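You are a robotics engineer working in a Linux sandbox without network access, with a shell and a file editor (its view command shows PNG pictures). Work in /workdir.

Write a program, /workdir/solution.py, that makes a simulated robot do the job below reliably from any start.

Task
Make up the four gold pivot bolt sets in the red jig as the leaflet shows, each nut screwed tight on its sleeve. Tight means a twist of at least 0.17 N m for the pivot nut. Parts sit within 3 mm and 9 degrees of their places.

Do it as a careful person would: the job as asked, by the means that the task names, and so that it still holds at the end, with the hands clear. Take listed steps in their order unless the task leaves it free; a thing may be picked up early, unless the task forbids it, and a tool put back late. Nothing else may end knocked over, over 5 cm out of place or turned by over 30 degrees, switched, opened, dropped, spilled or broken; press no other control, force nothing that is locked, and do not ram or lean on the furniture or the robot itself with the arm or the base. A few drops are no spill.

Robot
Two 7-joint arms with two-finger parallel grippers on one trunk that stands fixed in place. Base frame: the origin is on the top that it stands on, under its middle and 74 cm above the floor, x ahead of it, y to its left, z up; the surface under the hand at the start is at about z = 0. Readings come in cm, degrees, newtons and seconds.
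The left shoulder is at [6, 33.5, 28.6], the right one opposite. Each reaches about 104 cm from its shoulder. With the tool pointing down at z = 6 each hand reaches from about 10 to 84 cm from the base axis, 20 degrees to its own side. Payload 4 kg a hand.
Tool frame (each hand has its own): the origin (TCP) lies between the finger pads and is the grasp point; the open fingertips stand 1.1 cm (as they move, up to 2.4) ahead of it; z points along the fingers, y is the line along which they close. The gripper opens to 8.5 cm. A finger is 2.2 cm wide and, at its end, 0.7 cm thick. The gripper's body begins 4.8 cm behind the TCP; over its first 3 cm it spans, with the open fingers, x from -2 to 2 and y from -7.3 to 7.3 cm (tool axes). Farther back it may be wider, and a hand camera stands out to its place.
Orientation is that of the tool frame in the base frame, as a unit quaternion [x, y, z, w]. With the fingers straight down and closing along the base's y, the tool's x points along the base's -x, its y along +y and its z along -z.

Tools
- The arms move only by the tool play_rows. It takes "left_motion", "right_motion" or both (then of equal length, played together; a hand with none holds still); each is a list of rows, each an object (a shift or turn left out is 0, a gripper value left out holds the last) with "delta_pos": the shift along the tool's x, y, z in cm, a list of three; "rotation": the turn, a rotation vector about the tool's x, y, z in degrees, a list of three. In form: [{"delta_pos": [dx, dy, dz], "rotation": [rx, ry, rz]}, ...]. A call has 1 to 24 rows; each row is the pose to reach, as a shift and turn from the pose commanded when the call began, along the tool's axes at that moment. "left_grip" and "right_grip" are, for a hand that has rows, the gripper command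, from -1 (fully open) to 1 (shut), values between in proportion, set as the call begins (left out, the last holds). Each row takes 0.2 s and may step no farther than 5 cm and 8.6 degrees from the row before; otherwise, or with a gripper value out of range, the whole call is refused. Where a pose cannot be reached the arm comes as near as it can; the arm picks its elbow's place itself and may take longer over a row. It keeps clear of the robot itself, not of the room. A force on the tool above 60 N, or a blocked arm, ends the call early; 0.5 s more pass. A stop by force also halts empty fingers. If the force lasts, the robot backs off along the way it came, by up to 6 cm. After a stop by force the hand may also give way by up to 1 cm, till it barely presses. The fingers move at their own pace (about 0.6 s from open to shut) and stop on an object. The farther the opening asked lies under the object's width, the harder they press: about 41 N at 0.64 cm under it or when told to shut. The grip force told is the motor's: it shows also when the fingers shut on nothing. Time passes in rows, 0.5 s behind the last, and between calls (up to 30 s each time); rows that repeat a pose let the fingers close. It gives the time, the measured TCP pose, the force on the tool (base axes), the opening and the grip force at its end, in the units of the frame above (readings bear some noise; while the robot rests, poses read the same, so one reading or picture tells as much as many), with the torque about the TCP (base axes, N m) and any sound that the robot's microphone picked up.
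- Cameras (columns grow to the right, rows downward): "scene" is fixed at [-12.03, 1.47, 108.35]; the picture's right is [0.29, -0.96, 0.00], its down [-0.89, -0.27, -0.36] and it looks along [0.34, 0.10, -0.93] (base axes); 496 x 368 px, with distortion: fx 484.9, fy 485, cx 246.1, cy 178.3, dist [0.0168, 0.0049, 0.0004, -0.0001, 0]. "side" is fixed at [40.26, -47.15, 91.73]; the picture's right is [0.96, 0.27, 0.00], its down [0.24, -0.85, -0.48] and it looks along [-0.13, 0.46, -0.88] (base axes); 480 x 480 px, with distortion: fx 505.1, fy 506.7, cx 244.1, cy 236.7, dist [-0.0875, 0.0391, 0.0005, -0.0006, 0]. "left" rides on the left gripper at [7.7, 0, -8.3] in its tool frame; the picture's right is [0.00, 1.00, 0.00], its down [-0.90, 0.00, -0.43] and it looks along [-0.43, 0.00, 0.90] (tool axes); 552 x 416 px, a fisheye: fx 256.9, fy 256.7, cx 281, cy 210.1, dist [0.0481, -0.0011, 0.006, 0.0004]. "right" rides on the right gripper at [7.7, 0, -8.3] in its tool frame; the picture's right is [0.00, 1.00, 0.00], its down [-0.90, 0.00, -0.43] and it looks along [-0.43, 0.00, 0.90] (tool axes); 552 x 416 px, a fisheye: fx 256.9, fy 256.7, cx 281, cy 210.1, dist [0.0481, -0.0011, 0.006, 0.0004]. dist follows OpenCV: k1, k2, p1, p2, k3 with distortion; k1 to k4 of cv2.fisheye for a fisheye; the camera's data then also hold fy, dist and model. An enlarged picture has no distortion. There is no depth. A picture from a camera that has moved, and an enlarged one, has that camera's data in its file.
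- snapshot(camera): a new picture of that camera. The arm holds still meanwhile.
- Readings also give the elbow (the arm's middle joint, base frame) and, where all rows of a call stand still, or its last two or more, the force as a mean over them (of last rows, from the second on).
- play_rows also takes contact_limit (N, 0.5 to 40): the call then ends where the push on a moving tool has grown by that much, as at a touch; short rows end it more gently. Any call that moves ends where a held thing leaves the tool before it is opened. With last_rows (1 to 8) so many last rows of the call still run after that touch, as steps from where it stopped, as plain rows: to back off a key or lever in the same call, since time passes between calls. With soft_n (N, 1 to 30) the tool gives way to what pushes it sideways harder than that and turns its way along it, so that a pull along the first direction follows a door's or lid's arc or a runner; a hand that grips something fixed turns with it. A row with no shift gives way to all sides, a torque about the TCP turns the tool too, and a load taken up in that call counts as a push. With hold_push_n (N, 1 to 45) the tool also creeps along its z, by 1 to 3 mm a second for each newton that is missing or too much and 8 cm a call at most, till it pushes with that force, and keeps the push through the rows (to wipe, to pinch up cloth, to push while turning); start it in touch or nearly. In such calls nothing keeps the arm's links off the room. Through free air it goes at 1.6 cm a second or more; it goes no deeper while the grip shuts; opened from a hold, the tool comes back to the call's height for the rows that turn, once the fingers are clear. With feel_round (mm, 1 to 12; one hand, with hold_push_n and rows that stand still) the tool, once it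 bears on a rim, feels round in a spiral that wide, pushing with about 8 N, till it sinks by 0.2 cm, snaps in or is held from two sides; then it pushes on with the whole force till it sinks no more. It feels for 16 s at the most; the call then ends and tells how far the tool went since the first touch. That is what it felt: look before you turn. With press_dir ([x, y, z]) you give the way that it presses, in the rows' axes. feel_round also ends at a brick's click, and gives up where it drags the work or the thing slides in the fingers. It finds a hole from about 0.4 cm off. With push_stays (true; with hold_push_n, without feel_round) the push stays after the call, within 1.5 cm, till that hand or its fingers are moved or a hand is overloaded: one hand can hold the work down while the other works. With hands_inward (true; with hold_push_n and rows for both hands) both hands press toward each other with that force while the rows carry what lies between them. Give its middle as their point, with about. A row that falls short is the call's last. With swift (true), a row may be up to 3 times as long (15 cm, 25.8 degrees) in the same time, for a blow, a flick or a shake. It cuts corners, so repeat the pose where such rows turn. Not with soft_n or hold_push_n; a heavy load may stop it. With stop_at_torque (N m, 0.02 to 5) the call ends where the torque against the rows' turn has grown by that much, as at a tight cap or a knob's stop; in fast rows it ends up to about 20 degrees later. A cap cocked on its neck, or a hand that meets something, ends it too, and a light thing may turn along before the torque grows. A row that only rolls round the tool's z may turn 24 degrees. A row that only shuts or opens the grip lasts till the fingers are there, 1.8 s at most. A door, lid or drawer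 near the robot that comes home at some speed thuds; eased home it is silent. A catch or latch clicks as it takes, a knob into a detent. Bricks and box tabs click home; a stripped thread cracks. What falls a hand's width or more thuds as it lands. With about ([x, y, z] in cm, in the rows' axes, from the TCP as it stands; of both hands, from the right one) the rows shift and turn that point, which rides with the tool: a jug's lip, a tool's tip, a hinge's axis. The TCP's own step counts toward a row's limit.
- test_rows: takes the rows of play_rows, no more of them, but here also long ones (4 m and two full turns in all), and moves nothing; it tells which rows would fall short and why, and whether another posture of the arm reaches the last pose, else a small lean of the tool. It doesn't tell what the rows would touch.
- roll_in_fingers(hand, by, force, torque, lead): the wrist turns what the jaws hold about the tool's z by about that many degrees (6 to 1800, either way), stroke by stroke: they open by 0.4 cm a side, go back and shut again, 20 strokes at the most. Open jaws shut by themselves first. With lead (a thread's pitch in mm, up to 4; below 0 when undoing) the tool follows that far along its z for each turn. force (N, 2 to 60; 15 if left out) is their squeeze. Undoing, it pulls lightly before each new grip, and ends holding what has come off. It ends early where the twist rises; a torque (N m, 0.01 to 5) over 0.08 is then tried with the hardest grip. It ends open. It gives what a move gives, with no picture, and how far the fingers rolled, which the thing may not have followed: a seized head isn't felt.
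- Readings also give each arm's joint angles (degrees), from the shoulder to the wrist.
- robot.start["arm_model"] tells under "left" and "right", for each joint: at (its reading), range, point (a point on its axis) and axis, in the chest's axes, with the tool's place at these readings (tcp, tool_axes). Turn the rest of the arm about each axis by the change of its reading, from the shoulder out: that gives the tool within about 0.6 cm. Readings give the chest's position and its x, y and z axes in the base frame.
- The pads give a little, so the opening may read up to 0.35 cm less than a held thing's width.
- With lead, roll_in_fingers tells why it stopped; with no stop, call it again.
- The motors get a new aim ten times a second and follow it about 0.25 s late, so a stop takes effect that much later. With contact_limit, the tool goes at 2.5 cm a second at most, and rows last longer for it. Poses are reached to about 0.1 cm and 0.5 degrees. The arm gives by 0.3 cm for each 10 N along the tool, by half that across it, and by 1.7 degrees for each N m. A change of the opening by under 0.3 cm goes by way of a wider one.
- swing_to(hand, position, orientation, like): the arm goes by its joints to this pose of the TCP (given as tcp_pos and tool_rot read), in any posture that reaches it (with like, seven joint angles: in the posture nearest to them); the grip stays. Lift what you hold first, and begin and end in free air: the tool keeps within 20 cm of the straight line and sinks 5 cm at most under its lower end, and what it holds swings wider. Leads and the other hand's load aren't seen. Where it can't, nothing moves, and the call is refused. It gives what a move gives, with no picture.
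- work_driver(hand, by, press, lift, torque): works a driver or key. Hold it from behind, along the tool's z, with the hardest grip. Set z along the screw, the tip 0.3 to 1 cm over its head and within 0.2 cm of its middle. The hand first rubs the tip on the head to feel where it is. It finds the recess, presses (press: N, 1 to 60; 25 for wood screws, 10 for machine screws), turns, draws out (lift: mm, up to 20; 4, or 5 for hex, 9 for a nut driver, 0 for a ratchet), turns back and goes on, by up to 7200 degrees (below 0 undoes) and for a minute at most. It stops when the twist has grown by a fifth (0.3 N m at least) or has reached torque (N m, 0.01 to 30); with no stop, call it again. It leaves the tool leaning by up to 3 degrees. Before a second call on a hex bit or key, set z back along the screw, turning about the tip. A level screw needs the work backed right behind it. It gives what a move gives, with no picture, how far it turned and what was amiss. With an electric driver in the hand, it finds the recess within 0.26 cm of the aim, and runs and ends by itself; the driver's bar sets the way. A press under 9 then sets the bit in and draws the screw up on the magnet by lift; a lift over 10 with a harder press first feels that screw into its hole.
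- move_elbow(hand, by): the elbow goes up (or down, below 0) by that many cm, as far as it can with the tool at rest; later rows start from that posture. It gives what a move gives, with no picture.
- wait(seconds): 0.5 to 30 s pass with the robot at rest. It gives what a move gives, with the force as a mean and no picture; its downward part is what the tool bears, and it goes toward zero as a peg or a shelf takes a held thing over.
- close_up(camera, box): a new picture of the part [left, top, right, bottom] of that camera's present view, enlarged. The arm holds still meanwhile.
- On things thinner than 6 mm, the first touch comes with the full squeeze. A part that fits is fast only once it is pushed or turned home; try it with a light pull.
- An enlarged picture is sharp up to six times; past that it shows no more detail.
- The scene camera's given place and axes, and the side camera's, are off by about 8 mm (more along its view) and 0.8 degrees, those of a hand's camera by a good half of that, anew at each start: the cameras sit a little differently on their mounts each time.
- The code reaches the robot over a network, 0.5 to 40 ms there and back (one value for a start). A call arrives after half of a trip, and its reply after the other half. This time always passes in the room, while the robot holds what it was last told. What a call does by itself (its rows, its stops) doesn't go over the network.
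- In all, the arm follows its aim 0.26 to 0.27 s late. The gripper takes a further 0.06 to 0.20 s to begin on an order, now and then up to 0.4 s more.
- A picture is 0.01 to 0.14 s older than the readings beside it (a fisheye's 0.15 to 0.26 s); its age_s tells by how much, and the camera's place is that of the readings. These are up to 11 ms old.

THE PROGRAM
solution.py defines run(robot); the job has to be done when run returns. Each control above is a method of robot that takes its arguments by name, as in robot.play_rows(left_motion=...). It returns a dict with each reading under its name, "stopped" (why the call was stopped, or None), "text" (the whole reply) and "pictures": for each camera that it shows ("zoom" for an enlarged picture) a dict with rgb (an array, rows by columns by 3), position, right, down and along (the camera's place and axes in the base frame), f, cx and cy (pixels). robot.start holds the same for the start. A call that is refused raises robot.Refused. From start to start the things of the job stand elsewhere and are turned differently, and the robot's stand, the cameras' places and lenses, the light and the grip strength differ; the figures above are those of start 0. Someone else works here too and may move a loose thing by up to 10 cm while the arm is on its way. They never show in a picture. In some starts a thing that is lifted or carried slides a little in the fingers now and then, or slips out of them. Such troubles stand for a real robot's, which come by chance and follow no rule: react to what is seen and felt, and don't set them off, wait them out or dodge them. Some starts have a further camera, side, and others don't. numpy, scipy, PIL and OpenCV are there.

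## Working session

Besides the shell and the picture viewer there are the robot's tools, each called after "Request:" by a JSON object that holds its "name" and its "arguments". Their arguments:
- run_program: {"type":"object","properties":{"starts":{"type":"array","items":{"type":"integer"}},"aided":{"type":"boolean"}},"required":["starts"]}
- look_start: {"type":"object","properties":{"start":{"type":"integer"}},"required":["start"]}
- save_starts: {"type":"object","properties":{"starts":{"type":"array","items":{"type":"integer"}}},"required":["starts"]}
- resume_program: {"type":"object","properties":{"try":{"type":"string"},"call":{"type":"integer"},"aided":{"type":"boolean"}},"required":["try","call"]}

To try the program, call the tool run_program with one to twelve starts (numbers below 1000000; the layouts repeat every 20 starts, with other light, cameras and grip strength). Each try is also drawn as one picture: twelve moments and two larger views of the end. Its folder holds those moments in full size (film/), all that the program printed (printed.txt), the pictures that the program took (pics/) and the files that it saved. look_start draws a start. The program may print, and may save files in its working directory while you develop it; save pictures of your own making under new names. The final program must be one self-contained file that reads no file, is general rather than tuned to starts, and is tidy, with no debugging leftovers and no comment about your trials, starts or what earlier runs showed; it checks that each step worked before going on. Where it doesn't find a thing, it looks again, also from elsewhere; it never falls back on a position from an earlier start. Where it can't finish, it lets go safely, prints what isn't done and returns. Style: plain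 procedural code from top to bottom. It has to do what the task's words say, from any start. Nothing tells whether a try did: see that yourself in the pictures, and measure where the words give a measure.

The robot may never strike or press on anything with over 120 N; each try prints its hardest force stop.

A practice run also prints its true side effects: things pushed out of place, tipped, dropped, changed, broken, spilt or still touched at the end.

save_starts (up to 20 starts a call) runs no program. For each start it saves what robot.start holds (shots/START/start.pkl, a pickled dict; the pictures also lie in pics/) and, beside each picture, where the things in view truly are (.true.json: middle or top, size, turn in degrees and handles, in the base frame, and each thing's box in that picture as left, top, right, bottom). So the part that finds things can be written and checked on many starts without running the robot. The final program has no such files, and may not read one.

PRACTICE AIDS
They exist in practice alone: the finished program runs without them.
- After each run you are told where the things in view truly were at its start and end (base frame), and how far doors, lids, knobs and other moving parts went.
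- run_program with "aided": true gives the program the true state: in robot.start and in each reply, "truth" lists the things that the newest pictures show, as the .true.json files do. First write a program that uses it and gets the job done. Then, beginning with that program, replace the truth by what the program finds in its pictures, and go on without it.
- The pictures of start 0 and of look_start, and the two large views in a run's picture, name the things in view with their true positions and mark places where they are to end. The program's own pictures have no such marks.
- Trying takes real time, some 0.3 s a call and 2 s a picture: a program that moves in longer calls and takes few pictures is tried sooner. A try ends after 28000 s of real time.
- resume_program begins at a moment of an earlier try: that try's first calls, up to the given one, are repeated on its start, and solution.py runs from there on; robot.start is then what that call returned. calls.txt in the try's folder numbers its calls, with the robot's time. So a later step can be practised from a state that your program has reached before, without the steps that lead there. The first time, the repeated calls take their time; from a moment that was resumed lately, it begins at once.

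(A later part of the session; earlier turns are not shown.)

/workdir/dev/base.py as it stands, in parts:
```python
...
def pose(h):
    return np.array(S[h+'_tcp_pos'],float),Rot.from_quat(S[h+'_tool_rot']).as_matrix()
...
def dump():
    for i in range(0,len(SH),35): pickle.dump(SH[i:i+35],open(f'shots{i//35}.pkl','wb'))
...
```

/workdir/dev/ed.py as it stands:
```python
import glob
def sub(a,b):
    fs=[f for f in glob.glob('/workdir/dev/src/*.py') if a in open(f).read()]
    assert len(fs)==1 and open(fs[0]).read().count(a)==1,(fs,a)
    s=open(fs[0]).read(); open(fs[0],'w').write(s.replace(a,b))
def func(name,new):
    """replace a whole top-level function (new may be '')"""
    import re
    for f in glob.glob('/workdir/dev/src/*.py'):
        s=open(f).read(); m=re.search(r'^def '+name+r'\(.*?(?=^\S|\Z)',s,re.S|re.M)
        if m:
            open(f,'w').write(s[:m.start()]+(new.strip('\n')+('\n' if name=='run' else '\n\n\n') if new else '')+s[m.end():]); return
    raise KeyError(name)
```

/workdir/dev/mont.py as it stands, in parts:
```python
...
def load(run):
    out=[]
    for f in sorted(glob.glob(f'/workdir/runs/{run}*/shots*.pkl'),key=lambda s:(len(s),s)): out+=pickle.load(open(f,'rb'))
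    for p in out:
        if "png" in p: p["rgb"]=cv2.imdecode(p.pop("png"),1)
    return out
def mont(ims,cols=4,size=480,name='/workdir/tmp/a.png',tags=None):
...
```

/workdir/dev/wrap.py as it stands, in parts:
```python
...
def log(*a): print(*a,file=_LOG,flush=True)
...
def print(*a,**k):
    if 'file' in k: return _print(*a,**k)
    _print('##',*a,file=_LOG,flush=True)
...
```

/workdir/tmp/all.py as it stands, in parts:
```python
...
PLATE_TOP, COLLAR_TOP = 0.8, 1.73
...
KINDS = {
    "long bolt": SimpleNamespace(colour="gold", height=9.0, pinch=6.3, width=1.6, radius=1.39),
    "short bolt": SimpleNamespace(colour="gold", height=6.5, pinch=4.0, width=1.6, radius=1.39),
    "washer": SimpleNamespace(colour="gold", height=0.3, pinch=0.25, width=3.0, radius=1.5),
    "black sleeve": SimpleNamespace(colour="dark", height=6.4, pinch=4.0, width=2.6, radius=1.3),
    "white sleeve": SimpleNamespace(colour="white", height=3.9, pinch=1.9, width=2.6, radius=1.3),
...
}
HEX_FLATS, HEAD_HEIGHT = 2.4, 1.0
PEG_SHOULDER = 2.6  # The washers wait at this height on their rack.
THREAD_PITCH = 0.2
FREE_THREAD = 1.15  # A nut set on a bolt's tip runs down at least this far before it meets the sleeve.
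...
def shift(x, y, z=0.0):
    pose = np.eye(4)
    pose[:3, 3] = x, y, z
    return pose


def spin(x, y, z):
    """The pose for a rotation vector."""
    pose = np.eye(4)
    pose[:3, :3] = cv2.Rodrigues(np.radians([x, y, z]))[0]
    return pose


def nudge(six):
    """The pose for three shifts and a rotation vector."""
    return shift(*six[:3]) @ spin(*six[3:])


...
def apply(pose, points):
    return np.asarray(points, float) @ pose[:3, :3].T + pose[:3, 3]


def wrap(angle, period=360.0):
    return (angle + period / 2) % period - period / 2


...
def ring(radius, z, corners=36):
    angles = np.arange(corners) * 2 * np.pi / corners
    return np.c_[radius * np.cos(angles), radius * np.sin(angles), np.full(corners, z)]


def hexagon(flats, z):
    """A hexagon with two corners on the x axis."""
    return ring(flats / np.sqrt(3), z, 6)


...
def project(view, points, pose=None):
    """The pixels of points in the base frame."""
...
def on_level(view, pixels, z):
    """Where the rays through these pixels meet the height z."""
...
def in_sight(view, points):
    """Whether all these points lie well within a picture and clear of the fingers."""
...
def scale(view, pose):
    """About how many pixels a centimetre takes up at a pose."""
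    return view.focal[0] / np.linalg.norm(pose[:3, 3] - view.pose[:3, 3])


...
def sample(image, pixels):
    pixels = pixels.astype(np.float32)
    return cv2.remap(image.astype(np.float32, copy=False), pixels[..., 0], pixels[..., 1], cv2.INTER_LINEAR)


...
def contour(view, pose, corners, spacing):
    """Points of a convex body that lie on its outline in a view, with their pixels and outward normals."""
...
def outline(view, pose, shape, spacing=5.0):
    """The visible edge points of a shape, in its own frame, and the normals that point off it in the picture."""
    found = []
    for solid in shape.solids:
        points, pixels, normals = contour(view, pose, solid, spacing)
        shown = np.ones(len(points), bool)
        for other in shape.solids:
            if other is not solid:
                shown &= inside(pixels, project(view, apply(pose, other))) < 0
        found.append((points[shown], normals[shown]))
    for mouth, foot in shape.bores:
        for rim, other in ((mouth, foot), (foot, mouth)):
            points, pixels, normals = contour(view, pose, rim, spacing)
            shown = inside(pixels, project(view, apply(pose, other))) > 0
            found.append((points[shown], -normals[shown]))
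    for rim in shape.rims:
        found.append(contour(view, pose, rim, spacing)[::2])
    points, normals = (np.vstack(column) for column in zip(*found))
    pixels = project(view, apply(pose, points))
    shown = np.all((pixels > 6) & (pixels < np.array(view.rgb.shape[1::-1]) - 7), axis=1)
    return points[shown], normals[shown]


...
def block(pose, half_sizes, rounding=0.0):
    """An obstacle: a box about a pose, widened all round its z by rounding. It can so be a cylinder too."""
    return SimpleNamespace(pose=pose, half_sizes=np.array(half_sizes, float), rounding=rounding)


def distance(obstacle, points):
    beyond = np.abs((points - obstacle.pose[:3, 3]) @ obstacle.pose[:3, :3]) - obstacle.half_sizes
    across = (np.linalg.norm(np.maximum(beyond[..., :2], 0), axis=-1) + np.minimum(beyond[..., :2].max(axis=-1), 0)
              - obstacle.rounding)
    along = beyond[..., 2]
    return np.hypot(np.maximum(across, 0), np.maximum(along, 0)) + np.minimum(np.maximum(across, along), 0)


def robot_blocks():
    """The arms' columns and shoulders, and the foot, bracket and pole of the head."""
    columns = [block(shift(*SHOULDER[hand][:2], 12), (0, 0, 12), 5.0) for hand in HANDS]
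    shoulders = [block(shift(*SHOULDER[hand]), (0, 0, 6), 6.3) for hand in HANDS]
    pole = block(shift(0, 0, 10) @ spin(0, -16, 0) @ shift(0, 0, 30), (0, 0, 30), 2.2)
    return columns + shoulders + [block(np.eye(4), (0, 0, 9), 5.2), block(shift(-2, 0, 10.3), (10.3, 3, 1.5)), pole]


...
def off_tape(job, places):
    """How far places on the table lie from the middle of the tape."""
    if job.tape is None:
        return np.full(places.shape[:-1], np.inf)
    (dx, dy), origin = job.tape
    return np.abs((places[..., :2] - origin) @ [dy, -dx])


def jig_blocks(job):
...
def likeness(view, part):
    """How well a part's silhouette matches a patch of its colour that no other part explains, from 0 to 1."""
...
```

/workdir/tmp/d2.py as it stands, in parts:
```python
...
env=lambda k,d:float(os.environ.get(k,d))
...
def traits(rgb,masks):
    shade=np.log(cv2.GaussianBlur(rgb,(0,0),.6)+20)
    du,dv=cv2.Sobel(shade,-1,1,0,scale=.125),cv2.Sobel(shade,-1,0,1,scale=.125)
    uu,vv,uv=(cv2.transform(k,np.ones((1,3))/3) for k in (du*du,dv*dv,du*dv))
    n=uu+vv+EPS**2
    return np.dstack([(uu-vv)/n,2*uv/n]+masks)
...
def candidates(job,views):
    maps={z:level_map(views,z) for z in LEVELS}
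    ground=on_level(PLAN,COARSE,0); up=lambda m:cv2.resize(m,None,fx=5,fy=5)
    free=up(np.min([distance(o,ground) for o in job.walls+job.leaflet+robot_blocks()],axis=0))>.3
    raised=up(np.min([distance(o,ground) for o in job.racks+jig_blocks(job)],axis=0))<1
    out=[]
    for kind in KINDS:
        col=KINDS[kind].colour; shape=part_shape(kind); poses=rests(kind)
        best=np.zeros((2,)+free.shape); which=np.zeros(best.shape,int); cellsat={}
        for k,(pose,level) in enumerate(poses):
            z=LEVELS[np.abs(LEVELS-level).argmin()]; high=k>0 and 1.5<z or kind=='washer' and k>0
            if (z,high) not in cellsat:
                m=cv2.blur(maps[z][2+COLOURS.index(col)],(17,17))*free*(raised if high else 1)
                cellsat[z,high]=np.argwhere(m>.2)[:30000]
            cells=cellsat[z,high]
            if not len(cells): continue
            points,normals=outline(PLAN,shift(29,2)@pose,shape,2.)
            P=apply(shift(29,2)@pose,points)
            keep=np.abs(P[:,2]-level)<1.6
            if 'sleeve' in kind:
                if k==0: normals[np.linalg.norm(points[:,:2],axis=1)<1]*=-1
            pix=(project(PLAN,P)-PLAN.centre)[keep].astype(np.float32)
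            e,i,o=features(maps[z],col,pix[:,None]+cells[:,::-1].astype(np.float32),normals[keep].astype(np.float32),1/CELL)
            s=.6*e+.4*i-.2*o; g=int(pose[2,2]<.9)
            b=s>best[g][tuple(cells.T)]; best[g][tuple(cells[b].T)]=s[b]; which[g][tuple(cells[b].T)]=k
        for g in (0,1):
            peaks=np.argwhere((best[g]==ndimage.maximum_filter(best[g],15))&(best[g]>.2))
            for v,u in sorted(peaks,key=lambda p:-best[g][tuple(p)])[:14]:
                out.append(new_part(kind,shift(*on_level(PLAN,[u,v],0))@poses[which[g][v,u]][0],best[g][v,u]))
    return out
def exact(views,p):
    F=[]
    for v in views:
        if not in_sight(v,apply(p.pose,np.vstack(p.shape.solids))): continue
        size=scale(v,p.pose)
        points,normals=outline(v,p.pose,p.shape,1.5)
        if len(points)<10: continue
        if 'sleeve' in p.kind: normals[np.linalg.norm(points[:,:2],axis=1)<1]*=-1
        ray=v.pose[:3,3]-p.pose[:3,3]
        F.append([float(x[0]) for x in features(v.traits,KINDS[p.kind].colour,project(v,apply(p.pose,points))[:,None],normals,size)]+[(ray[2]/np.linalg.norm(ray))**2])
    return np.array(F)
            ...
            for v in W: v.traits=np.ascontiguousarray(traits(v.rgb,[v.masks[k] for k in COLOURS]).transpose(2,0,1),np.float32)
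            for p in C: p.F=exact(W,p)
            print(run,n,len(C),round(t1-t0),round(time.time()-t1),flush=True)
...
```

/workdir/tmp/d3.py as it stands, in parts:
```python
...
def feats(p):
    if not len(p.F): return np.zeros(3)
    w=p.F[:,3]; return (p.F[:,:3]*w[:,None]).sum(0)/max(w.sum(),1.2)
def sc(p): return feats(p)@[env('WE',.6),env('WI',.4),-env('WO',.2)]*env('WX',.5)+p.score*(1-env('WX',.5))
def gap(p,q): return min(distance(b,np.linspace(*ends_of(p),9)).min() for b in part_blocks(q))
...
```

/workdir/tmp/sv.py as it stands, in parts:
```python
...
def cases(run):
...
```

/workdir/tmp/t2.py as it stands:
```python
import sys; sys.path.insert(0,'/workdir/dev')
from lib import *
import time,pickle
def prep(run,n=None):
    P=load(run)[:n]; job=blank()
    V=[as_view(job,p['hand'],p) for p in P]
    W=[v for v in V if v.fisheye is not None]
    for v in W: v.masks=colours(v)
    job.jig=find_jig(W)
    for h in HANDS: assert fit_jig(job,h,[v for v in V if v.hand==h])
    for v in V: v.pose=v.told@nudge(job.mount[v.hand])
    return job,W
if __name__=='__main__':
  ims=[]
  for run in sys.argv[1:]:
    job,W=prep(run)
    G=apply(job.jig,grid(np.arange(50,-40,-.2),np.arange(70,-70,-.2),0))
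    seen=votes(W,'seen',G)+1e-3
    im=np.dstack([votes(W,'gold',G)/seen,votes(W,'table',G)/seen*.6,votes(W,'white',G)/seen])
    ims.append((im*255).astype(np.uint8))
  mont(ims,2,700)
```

```bash
cd /workdir/tmp && cat > v3.py <<'E'
from sv import *
S.log=lambda *a:0
ims=[]
for run,n,c in eval(sys.argv[1]):
    job,W,L=list(zip(range(n+1),cases(run)))[-1][1]
    vs=sorted([v for v in W if in_sight(v,np.array(c))],key=lambda v:np.linalg.norm(v.pose[:3,3]-c))[:4]
    for v in (vs*4)[:4]:
        r=28;u=project(v,np.array(c)).round().astype(int)
        cut=lambda a:np.pad(a,((r,r),(r,r),(0,0)))[u[1]:u[1]+2*r,u[0]:u[0]+2*r].astype(np.uint8)
        ims+=[cut(v.rgb),cut(255*np.dstack([v.masks[k] for k in('gold','dark','white')]))]
mont(ims,8,200)
E
python3 v3.py "[('010_start23',0,(22.2,-21.6,2)),('010_start24',0,(21.8,-40,2)),('010_start27',0,(16.5,-40.6,2)),('009_start25',0,(29.6,-38.7,2)),('010_start21',1,(20,48,3)),('010_start21',0,(9.4,15.7,4)),('010_start26',2,(15.6,-40.6,1))]"
```

```text
(no output)
```

View /workdir/tmp/a.png

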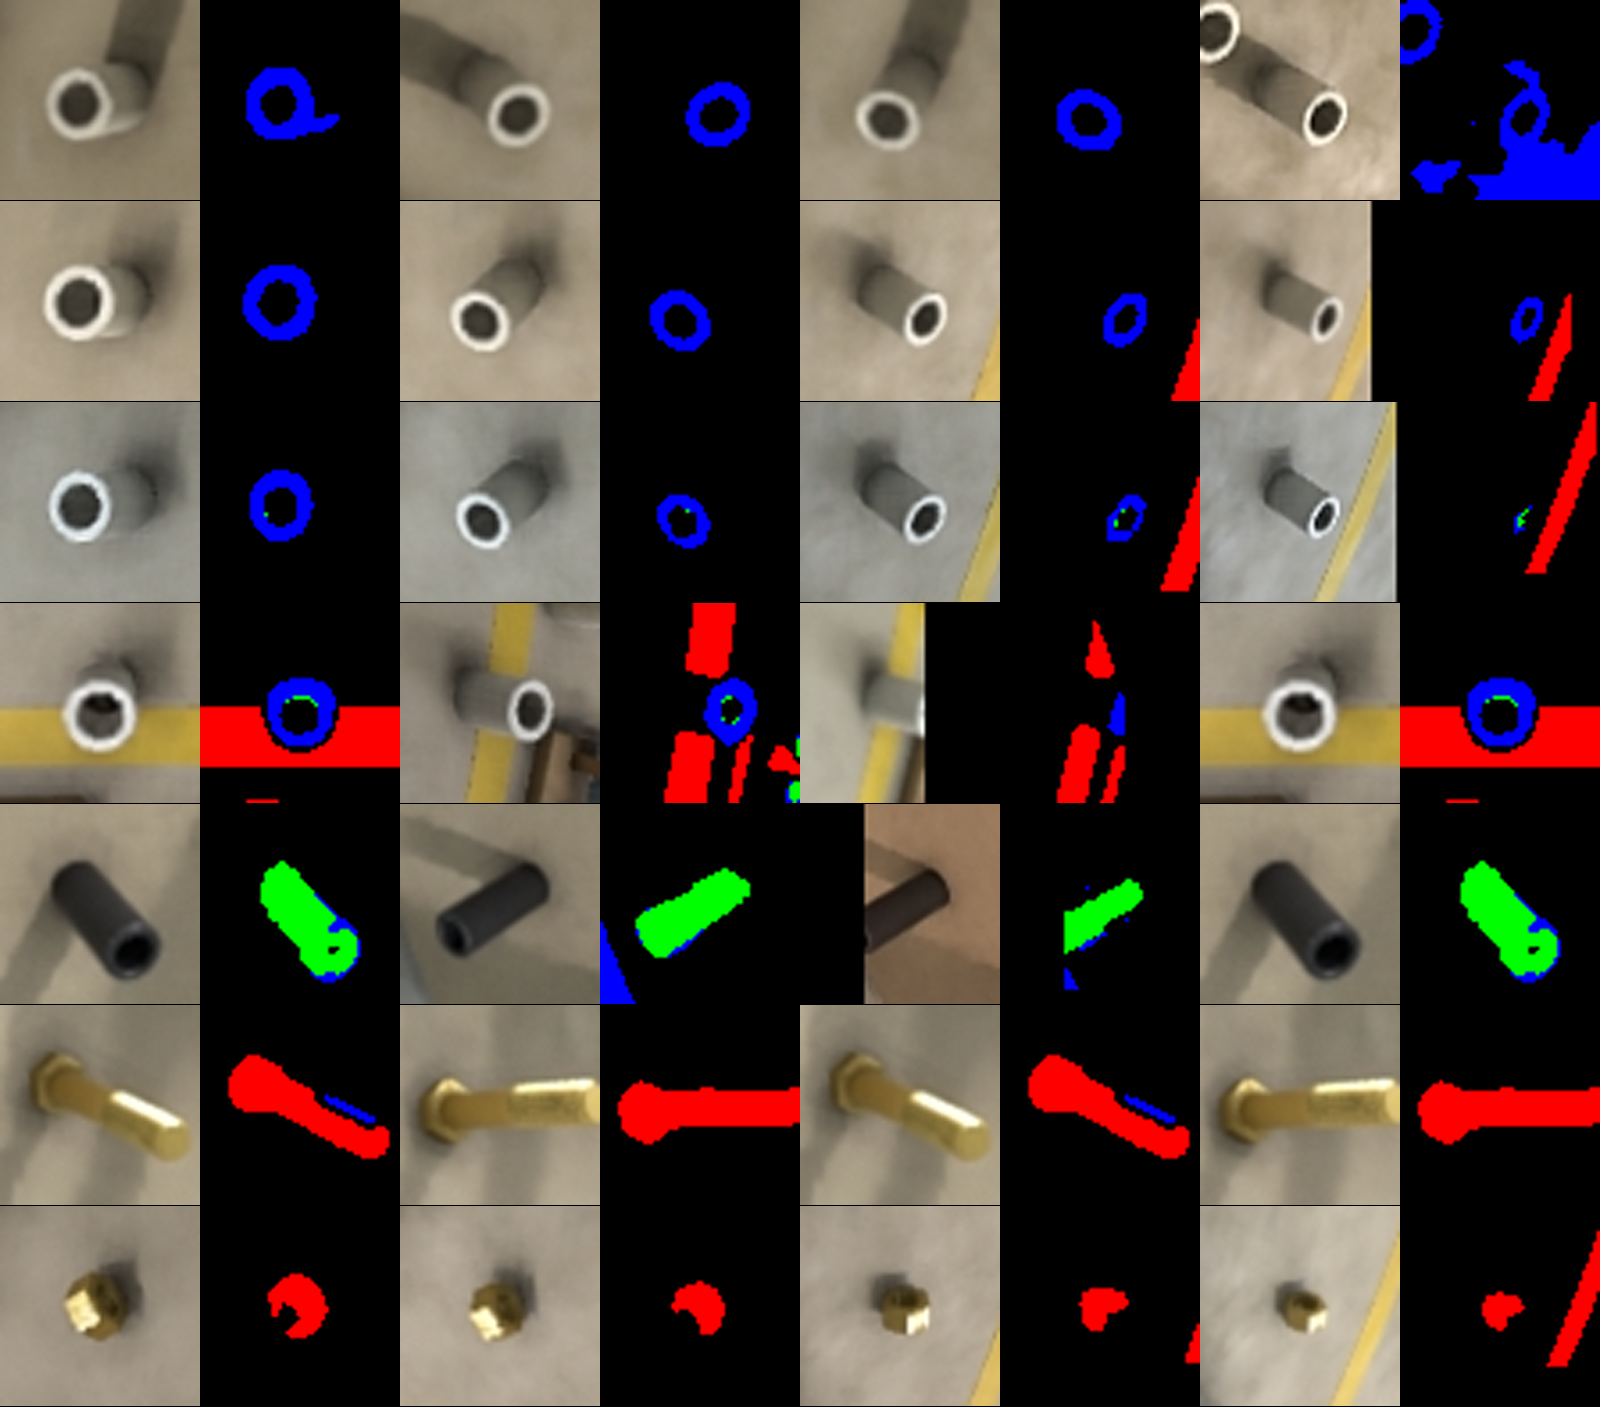

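```bash
cd /workdir/tmp && python3 - <<'E'
s=open('d2.py').read()
s=s.replace("""cellsat[z,high]=np.argwhere(m>.2)[:30000]""","""m=np.minimum(m,.5)*cv2.blur(np.hypot(*maps[z][:2]),(17,17))
                cellsat[z,high]=np.argwhere(m>max(.03,np.quantile(m,.95)))""")
s=s.replace("shade=np.log(cv2.GaussianBlur(rgb,(0,0),.6)+20)","shade=np.log(cv2.GaussianBlur(rgb,(0,0),.6)+20); shade=cv2.transform(shade,np.eye(3)*3-2/3)")
s=s.replace("[(ray[2]/np.linalg.norm(ray))**2])","[likeness(v,p),(ray[2]/np.linalg.norm(ray))**2])")
s=s.replace("            for p in C: p.F","            for v in W: v.patches={k:ndimage.binary_fill_holes(ndimage.binary_closing(v.masks[k])) for k in COLOURS}\n            for p in C: p.F")
open('d2.py','w').write(s)
s=open('d3.py').read()
s=s.replace("np.zeros(3)","np.zeros(4)").replace("p.F[:,3]","p.F[:,4]").replace("p.F[:,:3]","p.F[:,:4]").replace("[env('WE',.6),env('WI',.4),-env('WO',.2)]*env('WX',.5)+p.score*(1-env('WX',.5))","[env('WE',.5),env('WI',0),-env('WO',0),env('WU',.5)]*env('WX',.67)+p.score*(1-env('WX',.67))")
open('d3.py','w').write(s)
E
(OUT=d2a.pkl N=4 python3 d2.py 010_start21 010_start23 010_start24 010_start27 009_start25 > a.log 2>&1 &  OUT=d2b.pkl N=4 python3 d2.py 010_start26 010_start28 009_start20 009_start22 009_start36 > b.log 2>&1; wait); tail -3 a.log; python3 d3.py
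```

```text
009_start25 1 154 16 1
009_start25 2 152 11 1
009_start25 3 154 10 1
== ('black sleeve', False) 0 0.0
   F 0.52 0.49 [0.41 0.65 0.34 0.64] 6 25 3 [33. -8.  1.]
   F 0.51 0.46 [0.35 0.6  0.23 0.7 ] 5 24 3 [ 43. -21.   1.]
== ('black sleeve', True) 56 0.73
   T 0.61 0.5 [0.68 0.47 0.2  0.64] 2 21 1 [20. 48.  3.]
   T 0.64 0.65 [0.8  0.4  0.2  0.49] 4 36 1 [22. 31.  3.]
   F 0.48 0.33 [0.49 0.36 0.1  0.62] 4 23 0 [34. 11.  3.]
   F 0.47 0.36 [0.46 0.36 0.11 0.58] 6 24 3 [34.  6.  3.]
   C 0.35 black sleeve False 21 0 [19. 49.  1.]
   C 0.35 black sleeve False 21 3 [19. 49.  1.]
== ('long bolt', False) 7 0.77
   T 0.7 0.65 [0.67 0.83 0.05 0.78] 3 23 3 [48. 12.  1.]
   T 0.71 0.68 [0.67 0.82 0.06 0.77] 5 23 1 [48. 12.  1.]
   F 0.58 0.51 [0.54 0.93 0.4  0.68] 2 26 0 [ 60. -50.   1.]
   F 0.57 0.54 [0.5  0.97 0.35 0.66] 2 23 3 [ 54. -45.   1.]
   C 0.08 short bolt False 24 3 [21.  3.  1.]
   C 0.09 short bolt False 23 1 [48. 11.  1.]
== ('long bolt', True) 25 0.67
   T 0.42 0.54 [0.32 0.4  0.02 0.41] 1 21 0 [10. 16.  4.]
   T 0.62 0.54 [0.53 0.89 0.11 0.77] 2 20 0 [26. 35.  4.]
   F 0.5 0.62 [0.32 0.57 0.1  0.55] 2 24 1 [19. -1.  4.]
   F 0.37 0.56 [0.27 0.43 0.15 0.28] 3 20 2 [17. -9.  4.]
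   C -0.11 nut False 21 0 [10. 16.  1.]
   C -0.08 washer True 21 0 [ 9. 16.  0.]
== ('nut', False) 2 0.47
   T 0.46 0.52 [0.32 0.39 0.08 0.53] 4 26 3 [ 16. -40.   1.]
   T 0.48 0.55 [0.36 0.36 0.07 0.53] 4 26 2 [ 16. -40.   1.]
   F 0.48 0.52 [0.48 1.   0.58 0.46] 2 36 2 [ 54. -40.   1.]
   F 0.47 0.47 [0.49 1.   0.6  0.44] 2 36 3 [ 54. -40.   1.]
   C 0.01 nut True 26 3 [ 16. -41.   1.]
   C 0.03 nut True 26 2 [ 16. -40.   1.]
== ('nut', True) 143 0.68
   T 0.49 0.44 [0.49 0.54 0.17 0.55] 4 26 0 [ 17. -39.   1.]
   T 0.49 0.5 [0.53 0.45 0.21 0.45] 4 36 1 [ 21. -15.   1.]
   F 0.42 0.42 [0.24 0.94 0.53 0.59] 3 25 1 [ 61. -40.   1.]
   F 0.42 0.42 [0.23 0.94 0.54 0.6 ] 2 25 3 [ 61. -40.   1.]
   C -0.05 long bolt False 36 2 [ 45. -40.   1.]
   C -0.04 washer True 27 1 [ 22. -17.   0.]
== ('short bolt', False) 1 0.71
   T 0.71 0.69 [0.62 0.91 0.06 0.83] 3 23 2 [27. 30.  1.]
   F 0.53 0.48 [0.47 0.93 0.41 0.65] 2 26 0 [ 61. -50.   1.]
   F 0.52 0.49 [0.42 0.97 0.39 0.64] 2 28 2 [ 51. -45.   1.]
   C 0.18 long bolt False 23 2 [26. 30.  1.]
   C 0.18 nut False 23 2 [29. 31.  1.]
== ('short bolt', True) 30 0.7
   T 0.64 0.6 [0.55 0.81 0.1  0.78] 6 20 1 [39. -1.  3.]
   T 0.65 0.55 [0.69 0.59 0.07 0.7 ] 5 24 2 [17. -1.  3.]
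   F 0.37 0.6 [0.27 0.38 0.15 0.25] 3 23 0 [ 14. -14.   3.]
   F 0.37 0.59 [0.26 0.39 0.14 0.25] 3 23 3 [ 14. -14.   3.]
   C 0.12 nut True 24 2 [17. -1.  1.]
   C 0.13 nut False 24 2 [17. -1.  1.]
== ('washer', True) 81 0.88
   T 0.65 0.68 [0.89 0.4  0.   0.39] 3 22 1 [ 28. -42.   3.]
   T 0.71 0.72 [0.91 0.44 0.02 0.49] 3 22 1 [ 30. -37.   3.]
   F 0.49 0.5 [0.33 0.92 0.51 0.64] 3 25 1 [ 61. -40.   0.]
   F 0.49 0.5 [0.33 0.88 0.5  0.64] 2 25 3 [ 61. -40.   0.]
   C 0.15 nut True 21 0 [ 35. -41.   2.]
   C 0.16 nut True 22 0 [ 28. -42.   2.]
== ('white sleeve', False) 0 0.0
   F 0.49 0.52 [0.44 0.57 0.27 0.51] 2 27 3 [ 31. -46.   1.]
   F 0.46 0.52 [0.33 0.76 0.49 0.55] 3 27 2 [ 31. -46.   1.]
== ('white sleeve', True) 60 0.68
   T 0.49 0.71 [0.43 0.48 0.07 0.34] 3 36 2 [ 14. -35.   2.]
   T 0.49 0.7 [0.45 0.44 0.08 0.31] 3 36 3 [ 14. -35.   2.]
   F 0.3 0.25 [0.1  0.81 0.57 0.56] 4 27 1 [ 32. -36.   2.]
   F 0.3 0.27 [0.17 0.55 0.42 0.45] 3 27 2 [ 34. -46.   2.]
   C 0.17 long bolt False 25 2 [ 24. -40.   1.]
   C 0.18 long bolt False 25 1 [ 35. -40.   1.]
```

```bash
cd /workdir/tmp && WU=0 WI=.5 WO=.5 python3 d3.py
```

```text
== ('black sleeve', False) 0 0.0
   F 0.42 0.49 [0.34 0.91 0.48 0.61] 3 25 1 [ 34. -10.   1.]
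   F 0.41 0.5 [0.38 0.7  0.35 0.67] 5 28 2 [ 38. -21.   1.]
== ('black sleeve', True) 56 0.65
   T 0.49 0.5 [0.68 0.47 0.2  0.64] 2 21 1 [20. 48.  3.]
   T 0.53 0.6 [0.8  0.45 0.26 0.66] 5 20 0 [41. 14.  3.]
   F 0.36 0.33 [0.49 0.36 0.1  0.62] 4 23 0 [34. 11.  3.]
   F 0.36 0.37 [0.44 0.38 0.1  0.58] 6 24 0 [34.  6.  3.]
   C 0.32 black sleeve False 21 1 [19. 50.  1.]
   C 0.32 black sleeve False 21 3 [19. 49.  1.]
== ('long bolt', False) 7 0.74
   T 0.7 0.65 [0.67 0.83 0.05 0.78] 3 23 3 [48. 12.  1.]
   T 0.71 0.68 [0.67 0.82 0.06 0.77] 5 23 1 [48. 12.  1.]
   F 0.57 0.55 [0.49 0.97 0.32 0.67] 2 28 2 [ 50. -45.   1.]
   F 0.56 0.55 [0.47 0.98 0.32 0.66] 2 23 2 [ 49. -45.   1.]
   C 0.09 short bolt False 24 3 [21.  3.  1.]
   C 0.1 short bolt False 23 1 [48. 11.  1.]
== ('long bolt', True) 25 0.66
   T 0.41 0.54 [0.32 0.4  0.02 0.41] 1 21 0 [10. 16.  4.]
   T 0.6 0.57 [0.56 0.71 0.05 0.76] 4 20 1 [26. 35.  4.]
   F 0.47 0.62 [0.32 0.57 0.1  0.55] 2 24 1 [19. -1.  4.]
   F 0.37 0.56 [0.27 0.43 0.15 0.28] 3 20 2 [17. -9.  4.]
   C -0.14 nut False 21 0 [10. 16.  1.]
   C 0.0 short bolt True 21 0 [10. 16.  3.]
== ('nut', False) 2 0.39
   T 0.38 0.52 [0.32 0.39 0.08 0.53] 4 26 3 [ 16. -40.   1.]
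   T 0.4 0.55 [0.36 0.36 0.07 0.53] 4 26 2 [ 16. -40.   1.]
   F 0.47 0.52 [0.48 1.   0.58 0.46] 2 36 2 [ 54. -40.   1.]
   F 0.46 0.43 [0.37 0.99 0.4  0.54] 2 20 1 [ 13. -35.   1.]
   C 0.02 nut True 26 3 [ 16. -41.   1.]
   C 0.03 nut True 26 2 [ 16. -40.   1.]
== ('nut', True) 143 0.66
   T 0.42 0.5 [0.53 0.45 0.21 0.45] 4 36 1 [ 21. -15.   1.]
   T 0.43 0.44 [0.49 0.54 0.17 0.55] 4 26 0 [ 17. -39.   1.]
   F 0.36 0.42 [0.24 0.94 0.53 0.59] 3 25 1 [ 61. -40.   1.]
   F 0.35 0.42 [0.23 0.94 0.54 0.6 ] 2 25 3 [ 61. -40.   1.]
   C -0.11 long bolt False 36 3 [ 45. -40.   1.]
   C -0.08 long bolt False 36 0 [ 45. -40.   1.]
== ('short bolt', False) 1 0.72
   T 0.72 0.69 [0.62 0.91 0.06 0.83] 3 23 2 [27. 30.  1.]
   F 0.5 0.49 [0.42 0.97 0.39 0.64] 2 28 2 [ 51. -45.   1.]
   F 0.49 0.48 [0.39 0.97 0.38 0.65] 2 21 2 [ 46. -45.   1.]
   C 0.18 nut False 23 2 [29. 31.  1.]
   C 0.2 nut False 23 2 [25. 30.  1.]
== ('short bolt', True) 30 0.69
   T 0.59 0.55 [0.69 0.59 0.07 0.7 ] 5 24 2 [17. -1.  3.]
   T 0.62 0.6 [0.55 0.81 0.1  0.78] 6 20 1 [39. -1.  3.]
   F 0.37 0.6 [0.27 0.38 0.15 0.25] 3 23 0 [ 14. -14.   3.]
   F 0.37 0.59 [0.26 0.39 0.14 0.25] 3 23 3 [ 14. -14.   3.]
   C 0.04 nut False 24 2 [17. -1.  1.]
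   C 0.11 nut True 24 2 [17. -1.  1.]
== ('washer', True) 81 0.91
   T 0.65 0.68 [0.89 0.4  0.   0.39] 3 22 1 [ 28. -42.   3.]
   T 0.68 0.72 [0.91 0.44 0.02 0.49] 3 22 1 [ 30. -37.   3.]
   F 0.42 0.5 [0.33 0.92 0.51 0.64] 3 25 1 [ 61. -40.   0.]
   F 0.41 0.45 [0.37 0.88 0.48 0.6 ] 3 25 3 [ 27. -40.   0.]
   C 0.13 nut True 21 0 [ 35. -41.   2.]
   C 0.17 nut True 22 0 [ 28. -42.   2.]
== ('white sleeve', False) 0 0.0
   F 0.42 0.52 [0.44 0.57 0.27 0.51] 2 27 3 [ 31. -46.   1.]
   F 0.4 0.48 [0.38 0.71 0.36 0.5 ] 4 20 2 [ 26. -31.   1.]
== ('white sleeve', True) 60 0.71
   T 0.51 0.7 [0.45 0.44 0.08 0.31] 3 36 3 [ 14. -35.   2.]
   T 0.52 0.71 [0.43 0.48 0.07 0.34] 3 36 2 [ 14. -35.   2.]
   F 0.26 0.25 [0.19 0.44 0.09 0.18] 2 24 2 [ 38. -54.   2.]
   F 0.25 0.3 [0.17 0.47 0.19 0.24] 2 20 1 [ 34. -50.   2.]
   C 0.23 long bolt False 25 1 [ 35. -40.   1.]
   C 0.23 long bolt False 25 2 [ 24. -40.   1.]
```

```bash
cd /workdir/dev && cat > src/55_parts.py <<'E'
# ---------------------------------------------------------------- the parts' shapes

def part_shape(kind):
    """A part as convex solids, see-through bores and rims on its ends, each with 1 or, round a hole, with -1."""
    height, radius = KINDS[kind].height, KINDS[kind].width / 2
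    if "bolt" in kind:
        head = np.vstack([hexagon(HEX_FLATS, 0.1), hexagon(HEX_FLATS, HEAD_HEIGHT), ring(1.15, 0)])
        shank = np.vstack([ring(radius, HEAD_HEIGHT), ring(radius, height - 0.16), ring(radius - 0.16, height)])
        return SimpleNamespace(solids=[head, shank], bores=[], rims=[(ring(radius - 0.16, height), 1)])
    if kind == "nut":
        body = np.vstack([hexagon(HEX_FLATS, 0.14), hexagon(HEX_FLATS, height - 0.14), ring(1.15, 0),
                          ring(1.15, height)])
        return SimpleNamespace(solids=[body], bores=[(ring(0.7, height - 0.2), ring(0.7, 0.2))], rims=[])
    if kind == "washer":
        body = np.vstack([ring(radius, 0.04), ring(radius, height - 0.04)])
        return SimpleNamespace(solids=[body], bores=[(ring(0.85, height - 0.04), ring(0.85, 0.04))], rims=[])
    body = np.vstack([ring(radius - 0.1, 0), ring(radius, 0.1), ring(radius, height - 0.1), ring(radius - 0.1, height)])
    return SimpleNamespace(solids=[body], bores=[], rims=[(ring(0.835, z), -1) for z in (0.09, height - 0.09)])


def new_part(kind, pose, score=1.0):
    return SimpleNamespace(kind=kind, shape=part_shape(kind), pose=pose, score=score)


def ends_of(part):
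    return apply(part.pose, [[0, 0, 0], [0, 0, KINDS[part.kind].height]])


def middle_of(part):
    return apply(part.pose, [0, 0, KINDS[part.kind].height / 2])


def corners_of(part):
    return apply(part.pose, np.vstack(part.shape.solids))


def is_upright(part):
    return part.pose[2, 2] > 0.99


def has_flats(kind):
    return kind == "nut" or "bolt" in kind


def part_blocks(part):
    kind = KINDS[part.kind]
    body = block(part.pose @ shift(0, 0, kind.height / 2), (0, 0, kind.height / 2), kind.width / 2)
    foot = min(kind.height, 1.2) / 2
    return [body, block(part.pose @ shift(0, 0, foot), (0, 0, foot), kind.radius)]


def overlap(part, other):
    return any(distance(piece, np.linspace(*ends_of(part), 9)).min() < 0.5 for piece in part_blocks(other))


def resting_poses(kind):
    """The ways a part can rest about the origin, in groups: its floor, the height of its outline, and poses."""
    height = KINDS[kind].height
    floors = (0, PLATE_TOP, RACK_TOP)
    if kind == "washer":
        return [(floor, floor + height, [shift(0, 0, floor)]) for floor in (*floors, PEG_SHOULDER)]
    droop = np.degrees(0.4 / (height - HEAD_HEIGHT)) if "bolt" in kind else 0
    fallen = shift(-height / 2, 0, 1.25) @ spin(0, 90 + droop, 0) @ spin(0, 0, 30)
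    turns = range(0, 360, 8) if "bolt" in kind else range(0, 180, 12)
    return ([(floor, floor + height, [shift(0, 0, floor)]) for floor in floors]
            + [(floor, floor + 1.3, [nudge([0, 0, floor, 0, 0, turn]) @ fallen for turn in turns]) for floor in floors])


# ---------------------------------------------------------------- finding the parts in wide views

def edge_directions(rgb):
    """The cosine and sine of twice the angle of each pixel's gradient, fading where there is no sharp edge."""
    shades = cv2.transform(np.log(cv2.GaussianBlur(rgb, (0, 0), 0.6) + 20), 3 * np.eye(3) - 2 / 3)
    du, dv = cv2.Sobel(shades, -1, 1, 0), cv2.Sobel(shades, -1, 0, 1)
    uu, vv, uv = (cv2.transform(product, np.ones((1, 3))) for product in (du * du, dv * dv, du * dv))
    return np.dstack([uu - vv, 2 * uv]) / (uu + vv + 0.7)[..., None]


def steepness(view, points):
    """A view's weight for some points: 1 from straight above, less from the side."""
    rays = view.pose[:3, 3] - points
    return (rays[..., 2] / np.linalg.norm(rays, axis=-1)) ** 2


def plan_view(job, views, level):
    """A view of the whole table from far above, blended from wide views so that one level is in focus."""
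    size = (510, 870)
    plan = SimpleNamespace(pose=shift(32, job.jig[1, 3], 1e4) @ spin(180, 0, 0), focal=np.full(2, 1e4 / 0.15),
                           centre=np.array(size) / 2, fisheye=None, rgb=np.zeros(size[::-1]))
    points = on_level(plan, np.dstack(np.meshgrid(*(np.arange(2, count, 5) for count in size))), level)
    total = weights = 0
    for view in views:
        pixels = cv2.resize(project(view, points), size)
        weight = sample(view.masks["seen"], pixels) * cv2.resize(steepness(view, points).astype(np.float32), size)
        layers = [sample(view.masks[colour], pixels) for colour in PART_COLOURS]
        total += weight[..., None] * np.dstack(layers + [edge_directions(sample(view.rgb, pixels))])
        weights += weight
    total /= np.maximum(weights, 1.2)[..., None]
    plan.masks, plan.directions = dict(zip(PART_COLOURS, cv2.split(total))), total[..., 3:].copy()
    return plan


def match(view, part, slides):
    """How well a part's outline runs along edges and holds its colour, for each of some slides over a picture."""
    points, normals = outline(view, part.pose, part.shape, 2)
    if len(points) == 0:
        return np.zeros(len(slides))
    pixels = project(view, apply(part.pose, points)).astype(np.float32)[:, None] + np.float32(slides)
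    across = np.float32(normals[:, None] * scale(view, part.pose))
    doubled = np.c_[normals[:, 0] ** 2 - normals[:, 1] ** 2, 2 * normals.prod(axis=1)].astype(np.float32)
    mask = view.masks[KINDS[part.kind].colour]
    return (0.55 * np.einsum("psk,pk->ps", sample(view.directions, pixels), doubled)
            + 0.45 * sample(mask, pixels - 0.22 * across) - 0.35 * sample(mask, pixels + 0.5 * across)).mean(axis=0)


def agreement(job, views, part):
    """How well the wide views bear out a part, from 0 to 1. The tape is easily taken for a gold one."""
    views = [view for view in views if in_sight(view, ends_of(part))]
    weights = [steepness(view, middle_of(part)) for view in views]
    score = np.dot(weights, [match(view, part, [(0, 0)])[0] for view in views]) / max(sum(weights), 1)
    return score - 0.2 * (KINDS[part.kind].colour == "gold" and off_tape(job, ends_of(part)).max() < 0.9)


def may_rest_on(job, floor, places):
    """At which places on the table a part could rest at some height."""
    barriers = job.walls + job.leaflet + robot_blocks() + [rack for rack in job.racks if rack.half_sizes[2] > 4]
    free = np.min([distance(barrier, places) for barrier in barriers], axis=0) > 0
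    aside = np.min([distance(support, places) for support in job.racks + jig_blocks(job)], axis=0)
    return free & (aside < 2 if floor else aside > -1)


def likely_places(job, plan, floor, parts):
    """The few best placings in a plan view of any of some parts that rest about the origin."""
    colour = cv2.blur(plan.masks[KINDS[parts[0].kind].colour], (17, 17))
    interest = np.minimum(colour, 0.5) * cv2.blur(np.linalg.norm(plan.directions, axis=2), (17, 17))
    cells = np.argwhere(interest > 0.03)
    cells = cells[may_rest_on(job, floor, on_level(plan, cells[:, ::-1], 0))]
    cells = cells[np.argsort(-interest[tuple(cells.T)])[:20000]]
    if len(cells) == 0:
        return []
    scores = np.array([match(plan, part, cells[:, ::-1] - project(plan, np.zeros(3))) for part in parts])
    best, choice, sheet = scores.max(axis=0), scores.argmax(axis=0), np.zeros(interest.shape)
    sheet[tuple(cells.T)] = best
    peaks = np.flatnonzero((best == ndimage.maximum_filter(sheet, 15)[tuple(cells.T)]) & (best > 0.2))
    return [new_part(parts[0].kind, shift(*on_level(plan, cells[k, ::-1], 0)) @ parts[choice[k]].pose, best[k])
            for k in peaks[np.argsort(-best[peaks])[:25]]]


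def candidates(job, views, kinds):
    """Parts of some kinds that may account for what the wide views show, each with a score."""
    rests = {}
    for kind in kinds:
        for floor, level, poses in resting_poses(kind):
            parts = [new_part(kind, pose) for pose in poses]
            if is_upright(parts[0]):
                del parts[0].shape.solids[:-1]  # A standing bolt's head is out of focus.
            rests.setdefault(round(level / 0.43) * 0.43, []).append((floor, parts))
    found = []
    for level, groups in rests.items():
        plan = plan_view(job, views, level)
        for floor, parts in groups:
            found += likely_places(job, plan, floor, parts)
    for view in views:
        view.directions = edge_directions(view.rgb)
    for part in found:
        part.score = (part.score + 2 * agreement(job, views, part)) / 3
    return [part for part in found if not any(overlap(part, fitted) for fitted in sum(job.stacks, []))]


E
python3 - <<'E'
from ed import *
sub("""    for rim in shape.rims:
        found.append(contour(view, pose, rim, spacing)[::2])
""","""    eye = apply(np.linalg.inv(pose), view.pose[:3, 3])
    for rim, sense in shape.rims:
        if (eye[2] > rim[0, 2]) == (rim[0, 2] > 1):
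            points, pixels, normals = contour(view, pose, rim, spacing)
            found.append((points, sense * normals))
""")
sub("PEG_SHOULDER = 2.6  # The washers wait at this height on their rack.\n","RACK_TOP, PEG_SHOULDER = 1.5, 2.6  # The washers wait on the pegs of a rack.\n")
sub("HEX_FLATS, HEAD_HEIGHT = 2.4, 1.0\n",'PART_COLOURS = ("gold", "dark", "white")\nHEX_FLATS, HEAD_HEIGHT = 2.4, 1.0\n')
E
cd ../tmp && cat > d4.py <<'E'
from sv import *
S.log=lambda *a:0
R=[]
for run in sys.argv[1:]:
    for n,(job,W,L) in zip(range(int(os.environ.get('N',3))),cases(run)):
        t0=time.time(); C=candidates(job,W,sorted(set(t['kind'] for t in L)))
        print(run,n,len(C),round(time.time()-t0),flush=True)
        R.append((run,n,job,C,L))
pickle.dump(R,open(os.environ.get('OUT','d2.pkl'),'wb'))
E
cat > d5.py <<'E'
from sv import *
R=pickle.load(open('d2a.pkl','rb'))+pickle.load(open('d2b.pkl','rb'))
sc=lambda p:p.score
T={};F={};Cm={}
key=lambda p:(p.kind,is_upright(p),bool(corners_of(p)[:,2].min()>.5))
for run,n,job,C,L in R:
    good=[]
    for t in L:
        c=[p for p in C if p.kind==t['kind'] and is_upright(p)==(abs(wrap(t.get('tilt',0),180))<45) and np.linalg.norm(middle_of(p)-t['centre'])<(.9 if abs(wrap(t.get('tilt',0),90))<5 else 2)]
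        if not c: print('NONE',run,n,t['kind'],t['centre'],t.get('tilt')); continue
        p=max(c,key=sc); good.append(p); T.setdefault(key(p),[]).append((round(sc(p),2),run[-2:],n,middle_of(p).round(),t.get('tilt')))
    for p in C:
        if any(p is g for g in good) or p.score<.25: continue
        o=[g for g in good if overlap(p,g)]
        if o:
            g=max(o,key=sc); Cm.setdefault(key(g),[]).append((round(sc(g)-sc(p),2),key(p),run[-2:],n,middle_of(p).round()))
        else: F.setdefault(key(p),[]).append((round(sc(p),2),run[-2:],n,middle_of(p).round()))
for k in sorted(set(T)|set(F)):
    print('==',k,len(T.get(k,[])),np.median([t[0] for t in T.get(k,[[0]])]).round(2),end='')
    for t in sorted(F.get(k,[]),key=lambda t:-t[0])[:1]: print('   F',*t,end='')
    print()
    for t in sorted(T.get(k,[]),key=lambda t:t[0])[:2]: print('   T',*t)
    for t in sorted(Cm.get(k,[]),key=lambda t:t[0])[:2]: print('   C',*t)
E
(OUT=d2a.pkl N=5 python3 d4.py 010_start21 010_start23 010_start24 010_start27 009_start25 > a.log 2>&1 &  OUT=d2b.pkl N=5 python3 d4.py 010_start26 010_start28 009_start20 009_start22 009_start36 > b.log 2>&1; wait); tail -3 a.log; python3 d5.py
```

```text
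Still running in the background as job /tmp/bash_jobs.1000/247dfe688a67 (pid 3919).
```

```bash
cd /workdir/tmp; cat a.log b.log; top -b -n1 | head -12
```

```text
010_start21 0 473 37
010_start21 1 143 18
010_start21 2 140 18
010_start21 3 137 20
010_start21 4 148 20
010_start23 0 381 40
010_start23 1 384 34
010_start23 2 337 39
010_start23 3 262 32
010_start23 4 275 31
010_start24 0 395 34
010_start24 1 386 33
010_start24 2 380 36
010_start24 3 294 28
010_start24 4 278 27
010_start27 0 399 28
010_start27 1 152 14
010_start27 2 151 13
010_start27 3 134 15
010_start27 4 148 13
009_start25 0 385 28
010_start26 0 394 33
010_start26 1 62 4
010_start26 2 49 4
010_start26 3 50 4
010_start26 4 62 4
010_start28 0 412 37
010_start28 1 322 31
010_start28 2 130 16
009_start20 0 477 38
009_start20 1 432 32
009_start20 2 106 15
009_start20 3 49 4
009_start20 4 60 5
009_start22 0 385 30
009_start22 1 392 35
009_start22 2 270 28
009_start22 3 144 15
009_start22 4 48 4
009_start36 0 340 35
009_start36 1 160 16
009_start36 2 122 17
009_start36 3 119 14
009_start36 4 157 13
top - 16:02:15 up  3:15,  0 users,  load average: 1.49, 2.65, 2.30
Tasks: 83 total, 2 running, 81 sleep, 0 d-sleep, 0 stopped, 0 zombie
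%Cpu(s): 61.9 us,  2.4 sy,  0.0 ni, 35.7 id,  0.0 wa,  0.0 hi,  0.0 si,  0.0 st 
MiB Mem :   3984.8 total,   3023.3 free,    640.8 used,    552.2 buff/cache     
MiB Swap:      0.0 total,      0.0 free,      0.0 used.   3344.0 avail Mem 

  PID USER      PR  NI    VIRT    RES    SHR S  %CPU  %MEM     TIME+ COMMAND
 3926 agent     20   0  829308 363984  58560 R 130.8   8.9  10:00.02 python3.13
    1 root      10 -10   66796  13784  10164 S   0.0   0.3   0:54.99 process_a+
    2 root      20   0       0      0      0 S   0.0   0.0   0:00.00 kthreadd
    3 root      20   0       0      0      0 S   0.0   0.0   0:00.00 pool_work+
    4 root       0 -20       0      0      0 I   0.0   0.0   0:00.00 kworker/R+
```

```bash
cat /tmp/bash_jobs.1000/247dfe688a67/stdout; cd /workdir/tmp; OUT=x.pkl N=1 python3 -m cProfile -s tottime d4.py 010_start21 | head -22 | cut -c1-140
```

```text
009_start25 1 164 14
009_start25 2 128 12
009_start25 3 139 14
== ('black sleeve', False, False) 0 0.0   F 0.41 27 3 [ 35. -27.   1.]
== ('black sleeve', False, True) 0 0.0   F 0.39 25 1 [ 34. -10.   2.]
== ('black sleeve', True, False) 63 0.65   F 0.45 22 0 [29.  6.  3.]
   T 0.52 21 4 [20. 48.  3.] 0
   T 0.54 21 1 [20. 48.  3.] 0
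   C 0.13 ('black sleeve', True, True) 24 4 [28.  2.  4.]
   C 0.14 ('black sleeve', True, True) 24 0 [28.  2.  4.]
== ('black sleeve', True, True) 0 0.0   F 0.5 21 0 [30. 11.  5.]
== ('long bolt', False, False) 9 0.76   F 0.52 24 0 [ 60. -50.   1.]
   T 0.74 23 3 [48. 12.  1.] 93
   T 0.75 23 4 [48. 12.  1.] 93
   C 0.04 ('short bolt', False, False) 23 1 [48. 10.  1.]
   C 0.05 ('short bolt', False, False) 24 1 [44. -2.  1.]
== ('long bolt', False, True) 0 0.0   F 0.4 21 0 [ 32. -45.   3.]
== ('long bolt', True, False) 25 0.63   F 0.43 24 1 [19. -1.  4.]
   T 0.52 21 0 [10. 16.  4.] 0
   T 0.55 21 0 [21.  9.  4.] 0
   C -0.03 ('nut', False, False) 21 0 [10. 16.  1.]
   C -0.0 ('short bolt', True, False) 22 0 [15. -2.  3.]
== ('long bolt', True, True) 0 0.0   F 0.36 23 1 [ 34. -47.   5.]
== ('nut', False, False) 2 0.4   F 0.48 36 2 [ 56. -40.   1.]
   T 0.39 26 3 [ 16. -40.   1.] 90
   T 0.41 26 2 [ 16. -40.   1.] 90
   C 0.03 ('nut', True, False) 26 2 [ 16. -40.   1.]
   C 0.03 ('nut', True, False) 26 3 [ 16. -41.   1.]
== ('nut', False, True) 0 0.0   F 0.48 25 0 [ 31. -21.   2.]
== ('nut', True, False) 169 0.63   F 0.48 24 2 [ 43. -33.   1.]
   T 0.39 26 0 [ 18. -39.   1.] 0
   T 0.4 36 1 [ 21. -15.   1.] 0
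   C -0.1 ('nut', False, False) 23 2 [ 59. -33.   1.]
   C -0.1 ('nut', False, False) 24 3 [18. -9.  1.]
== ('nut', True, True) 0 0.0   F 0.27 20 0 [ 28. -38.   2.]
== ('short bolt', False, False) 1 0.79   F 0.43 23 2 [ 56. -45.   1.]
   T 0.79 23 2 [27. 30.  1.] 94
   C 0.22 ('long bolt', False, False) 23 2 [26. 30.  1.]
   C 0.25 ('nut', False, False) 23 2 [29. 31.  1.]
== ('short bolt', False, True) 0 0.0   F 0.38 21 0 [ 32. -45.   3.]
== ('short bolt', True, False) 30 0.67   F 0.37 28 0 [20. -4.  3.]
   T 0.58 24 2 [17. -1.  3.] 0
   T 0.59 20 1 [39. -1.  3.] 0
   C 0.04 ('nut', False, False) 24 2 [17. -1.  1.]
   C 0.09 ('nut', False, False) 20 1 [39. -0.  1.]
== ('short bolt', True, True) 0 0.0   F 0.31 20 0 [ 29. -37.   5.]
== ('washer', True, False) 0 0.0   F 0.47 23 4 [34. -2.  0.]
== ('washer', True, True) 89 0.88   F 0.76 24 2 [ 43. -39.   2.]
   T 0.6 22 1 [ 28. -42.   3.] 0
   T 0.67 22 1 [ 30. -37.   3.] 0
   C 0.15 ('nut', True, True) 22 1 [ 28. -42.   2.]
   C 0.16 ('nut', True, True) 22 1 [ 31. -37.   2.]
== ('white sleeve', False, False) 0 0.0   F 0.44 27 1 [ 33. -66.   1.]
== ('white sleeve', False, True) 0 0.0   F 0.37 21 4 [ 33. -50.   3.]
== ('white sleeve', True, False) 68 0.71   F 0.26 24 2 [ 38. -54.   2.]
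   T 0.53 36 0 [ 14. -35.   2.] 0
   T 0.54 36 2 [ 14. -35.   2.] 0
   C 0.23 ('long bolt', False, False) 25 0 [ 24. -40.   1.]
   C 0.25 ('short bolt', False, False) 25 0 [ 25. -40.   1.]
== ('white sleeve', True, True) 0 0.0   F 0.34 21 0 [29. -8.  3.]
010_start21 0 473 33
         2065672 function calls (2042887 primitive calls) in 37.407 seconds

   Ordered by: internal time

   ncalls  tottime  percall  cumtime  percall filename:lineno(function)
    49530    6.874    0.000    6.874    0.000 {method 'reduce' of 'numpy.ufunc' objects}
     7233    6.279    0.001    6.279    0.001 {remap}
     2120    5.716    0.003   14.760    0.007 all.py:687(match)
     3001    3.611    0.001    9.450    0.003 all.py:494(distance)
    28688    1.577    0.000    1.577    0.000 {method 'astype' of 'numpy.ndarray' objects}
    22778    1.490    0.000    2.982    0.000 all.py:248(project)
     2115    1.473    0.001    1.473    0.001 {built-in method numpy._core._multiarray_umath.c_einsum}
      176    1.223    0.007    2.399    0.014 all.py:655(edge_directions)
    36785    0.885    0.000    3.644    0.000 _linalg.py:2623(norm)
      377    0.809    0.002    0.816    0.002 _shape_base_impl.py:676(dstack)
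       15    0.770    0.051    7.110    0.474 all.py:669(plan_view)
      196    0.429    0.002    0.429    0.002 {GaussianBlur}
    19088    0.380    0.000    0.519    0.000 _polynomial_impl.py:711(polyval)
      542    0.346    0.001    0.480    0.001 all.py:259(on_level)
      352    0.333    0.001    0.333    0.001 {Sobel}
      704    0.310    0.000    0.310    0.000 {transform}
```

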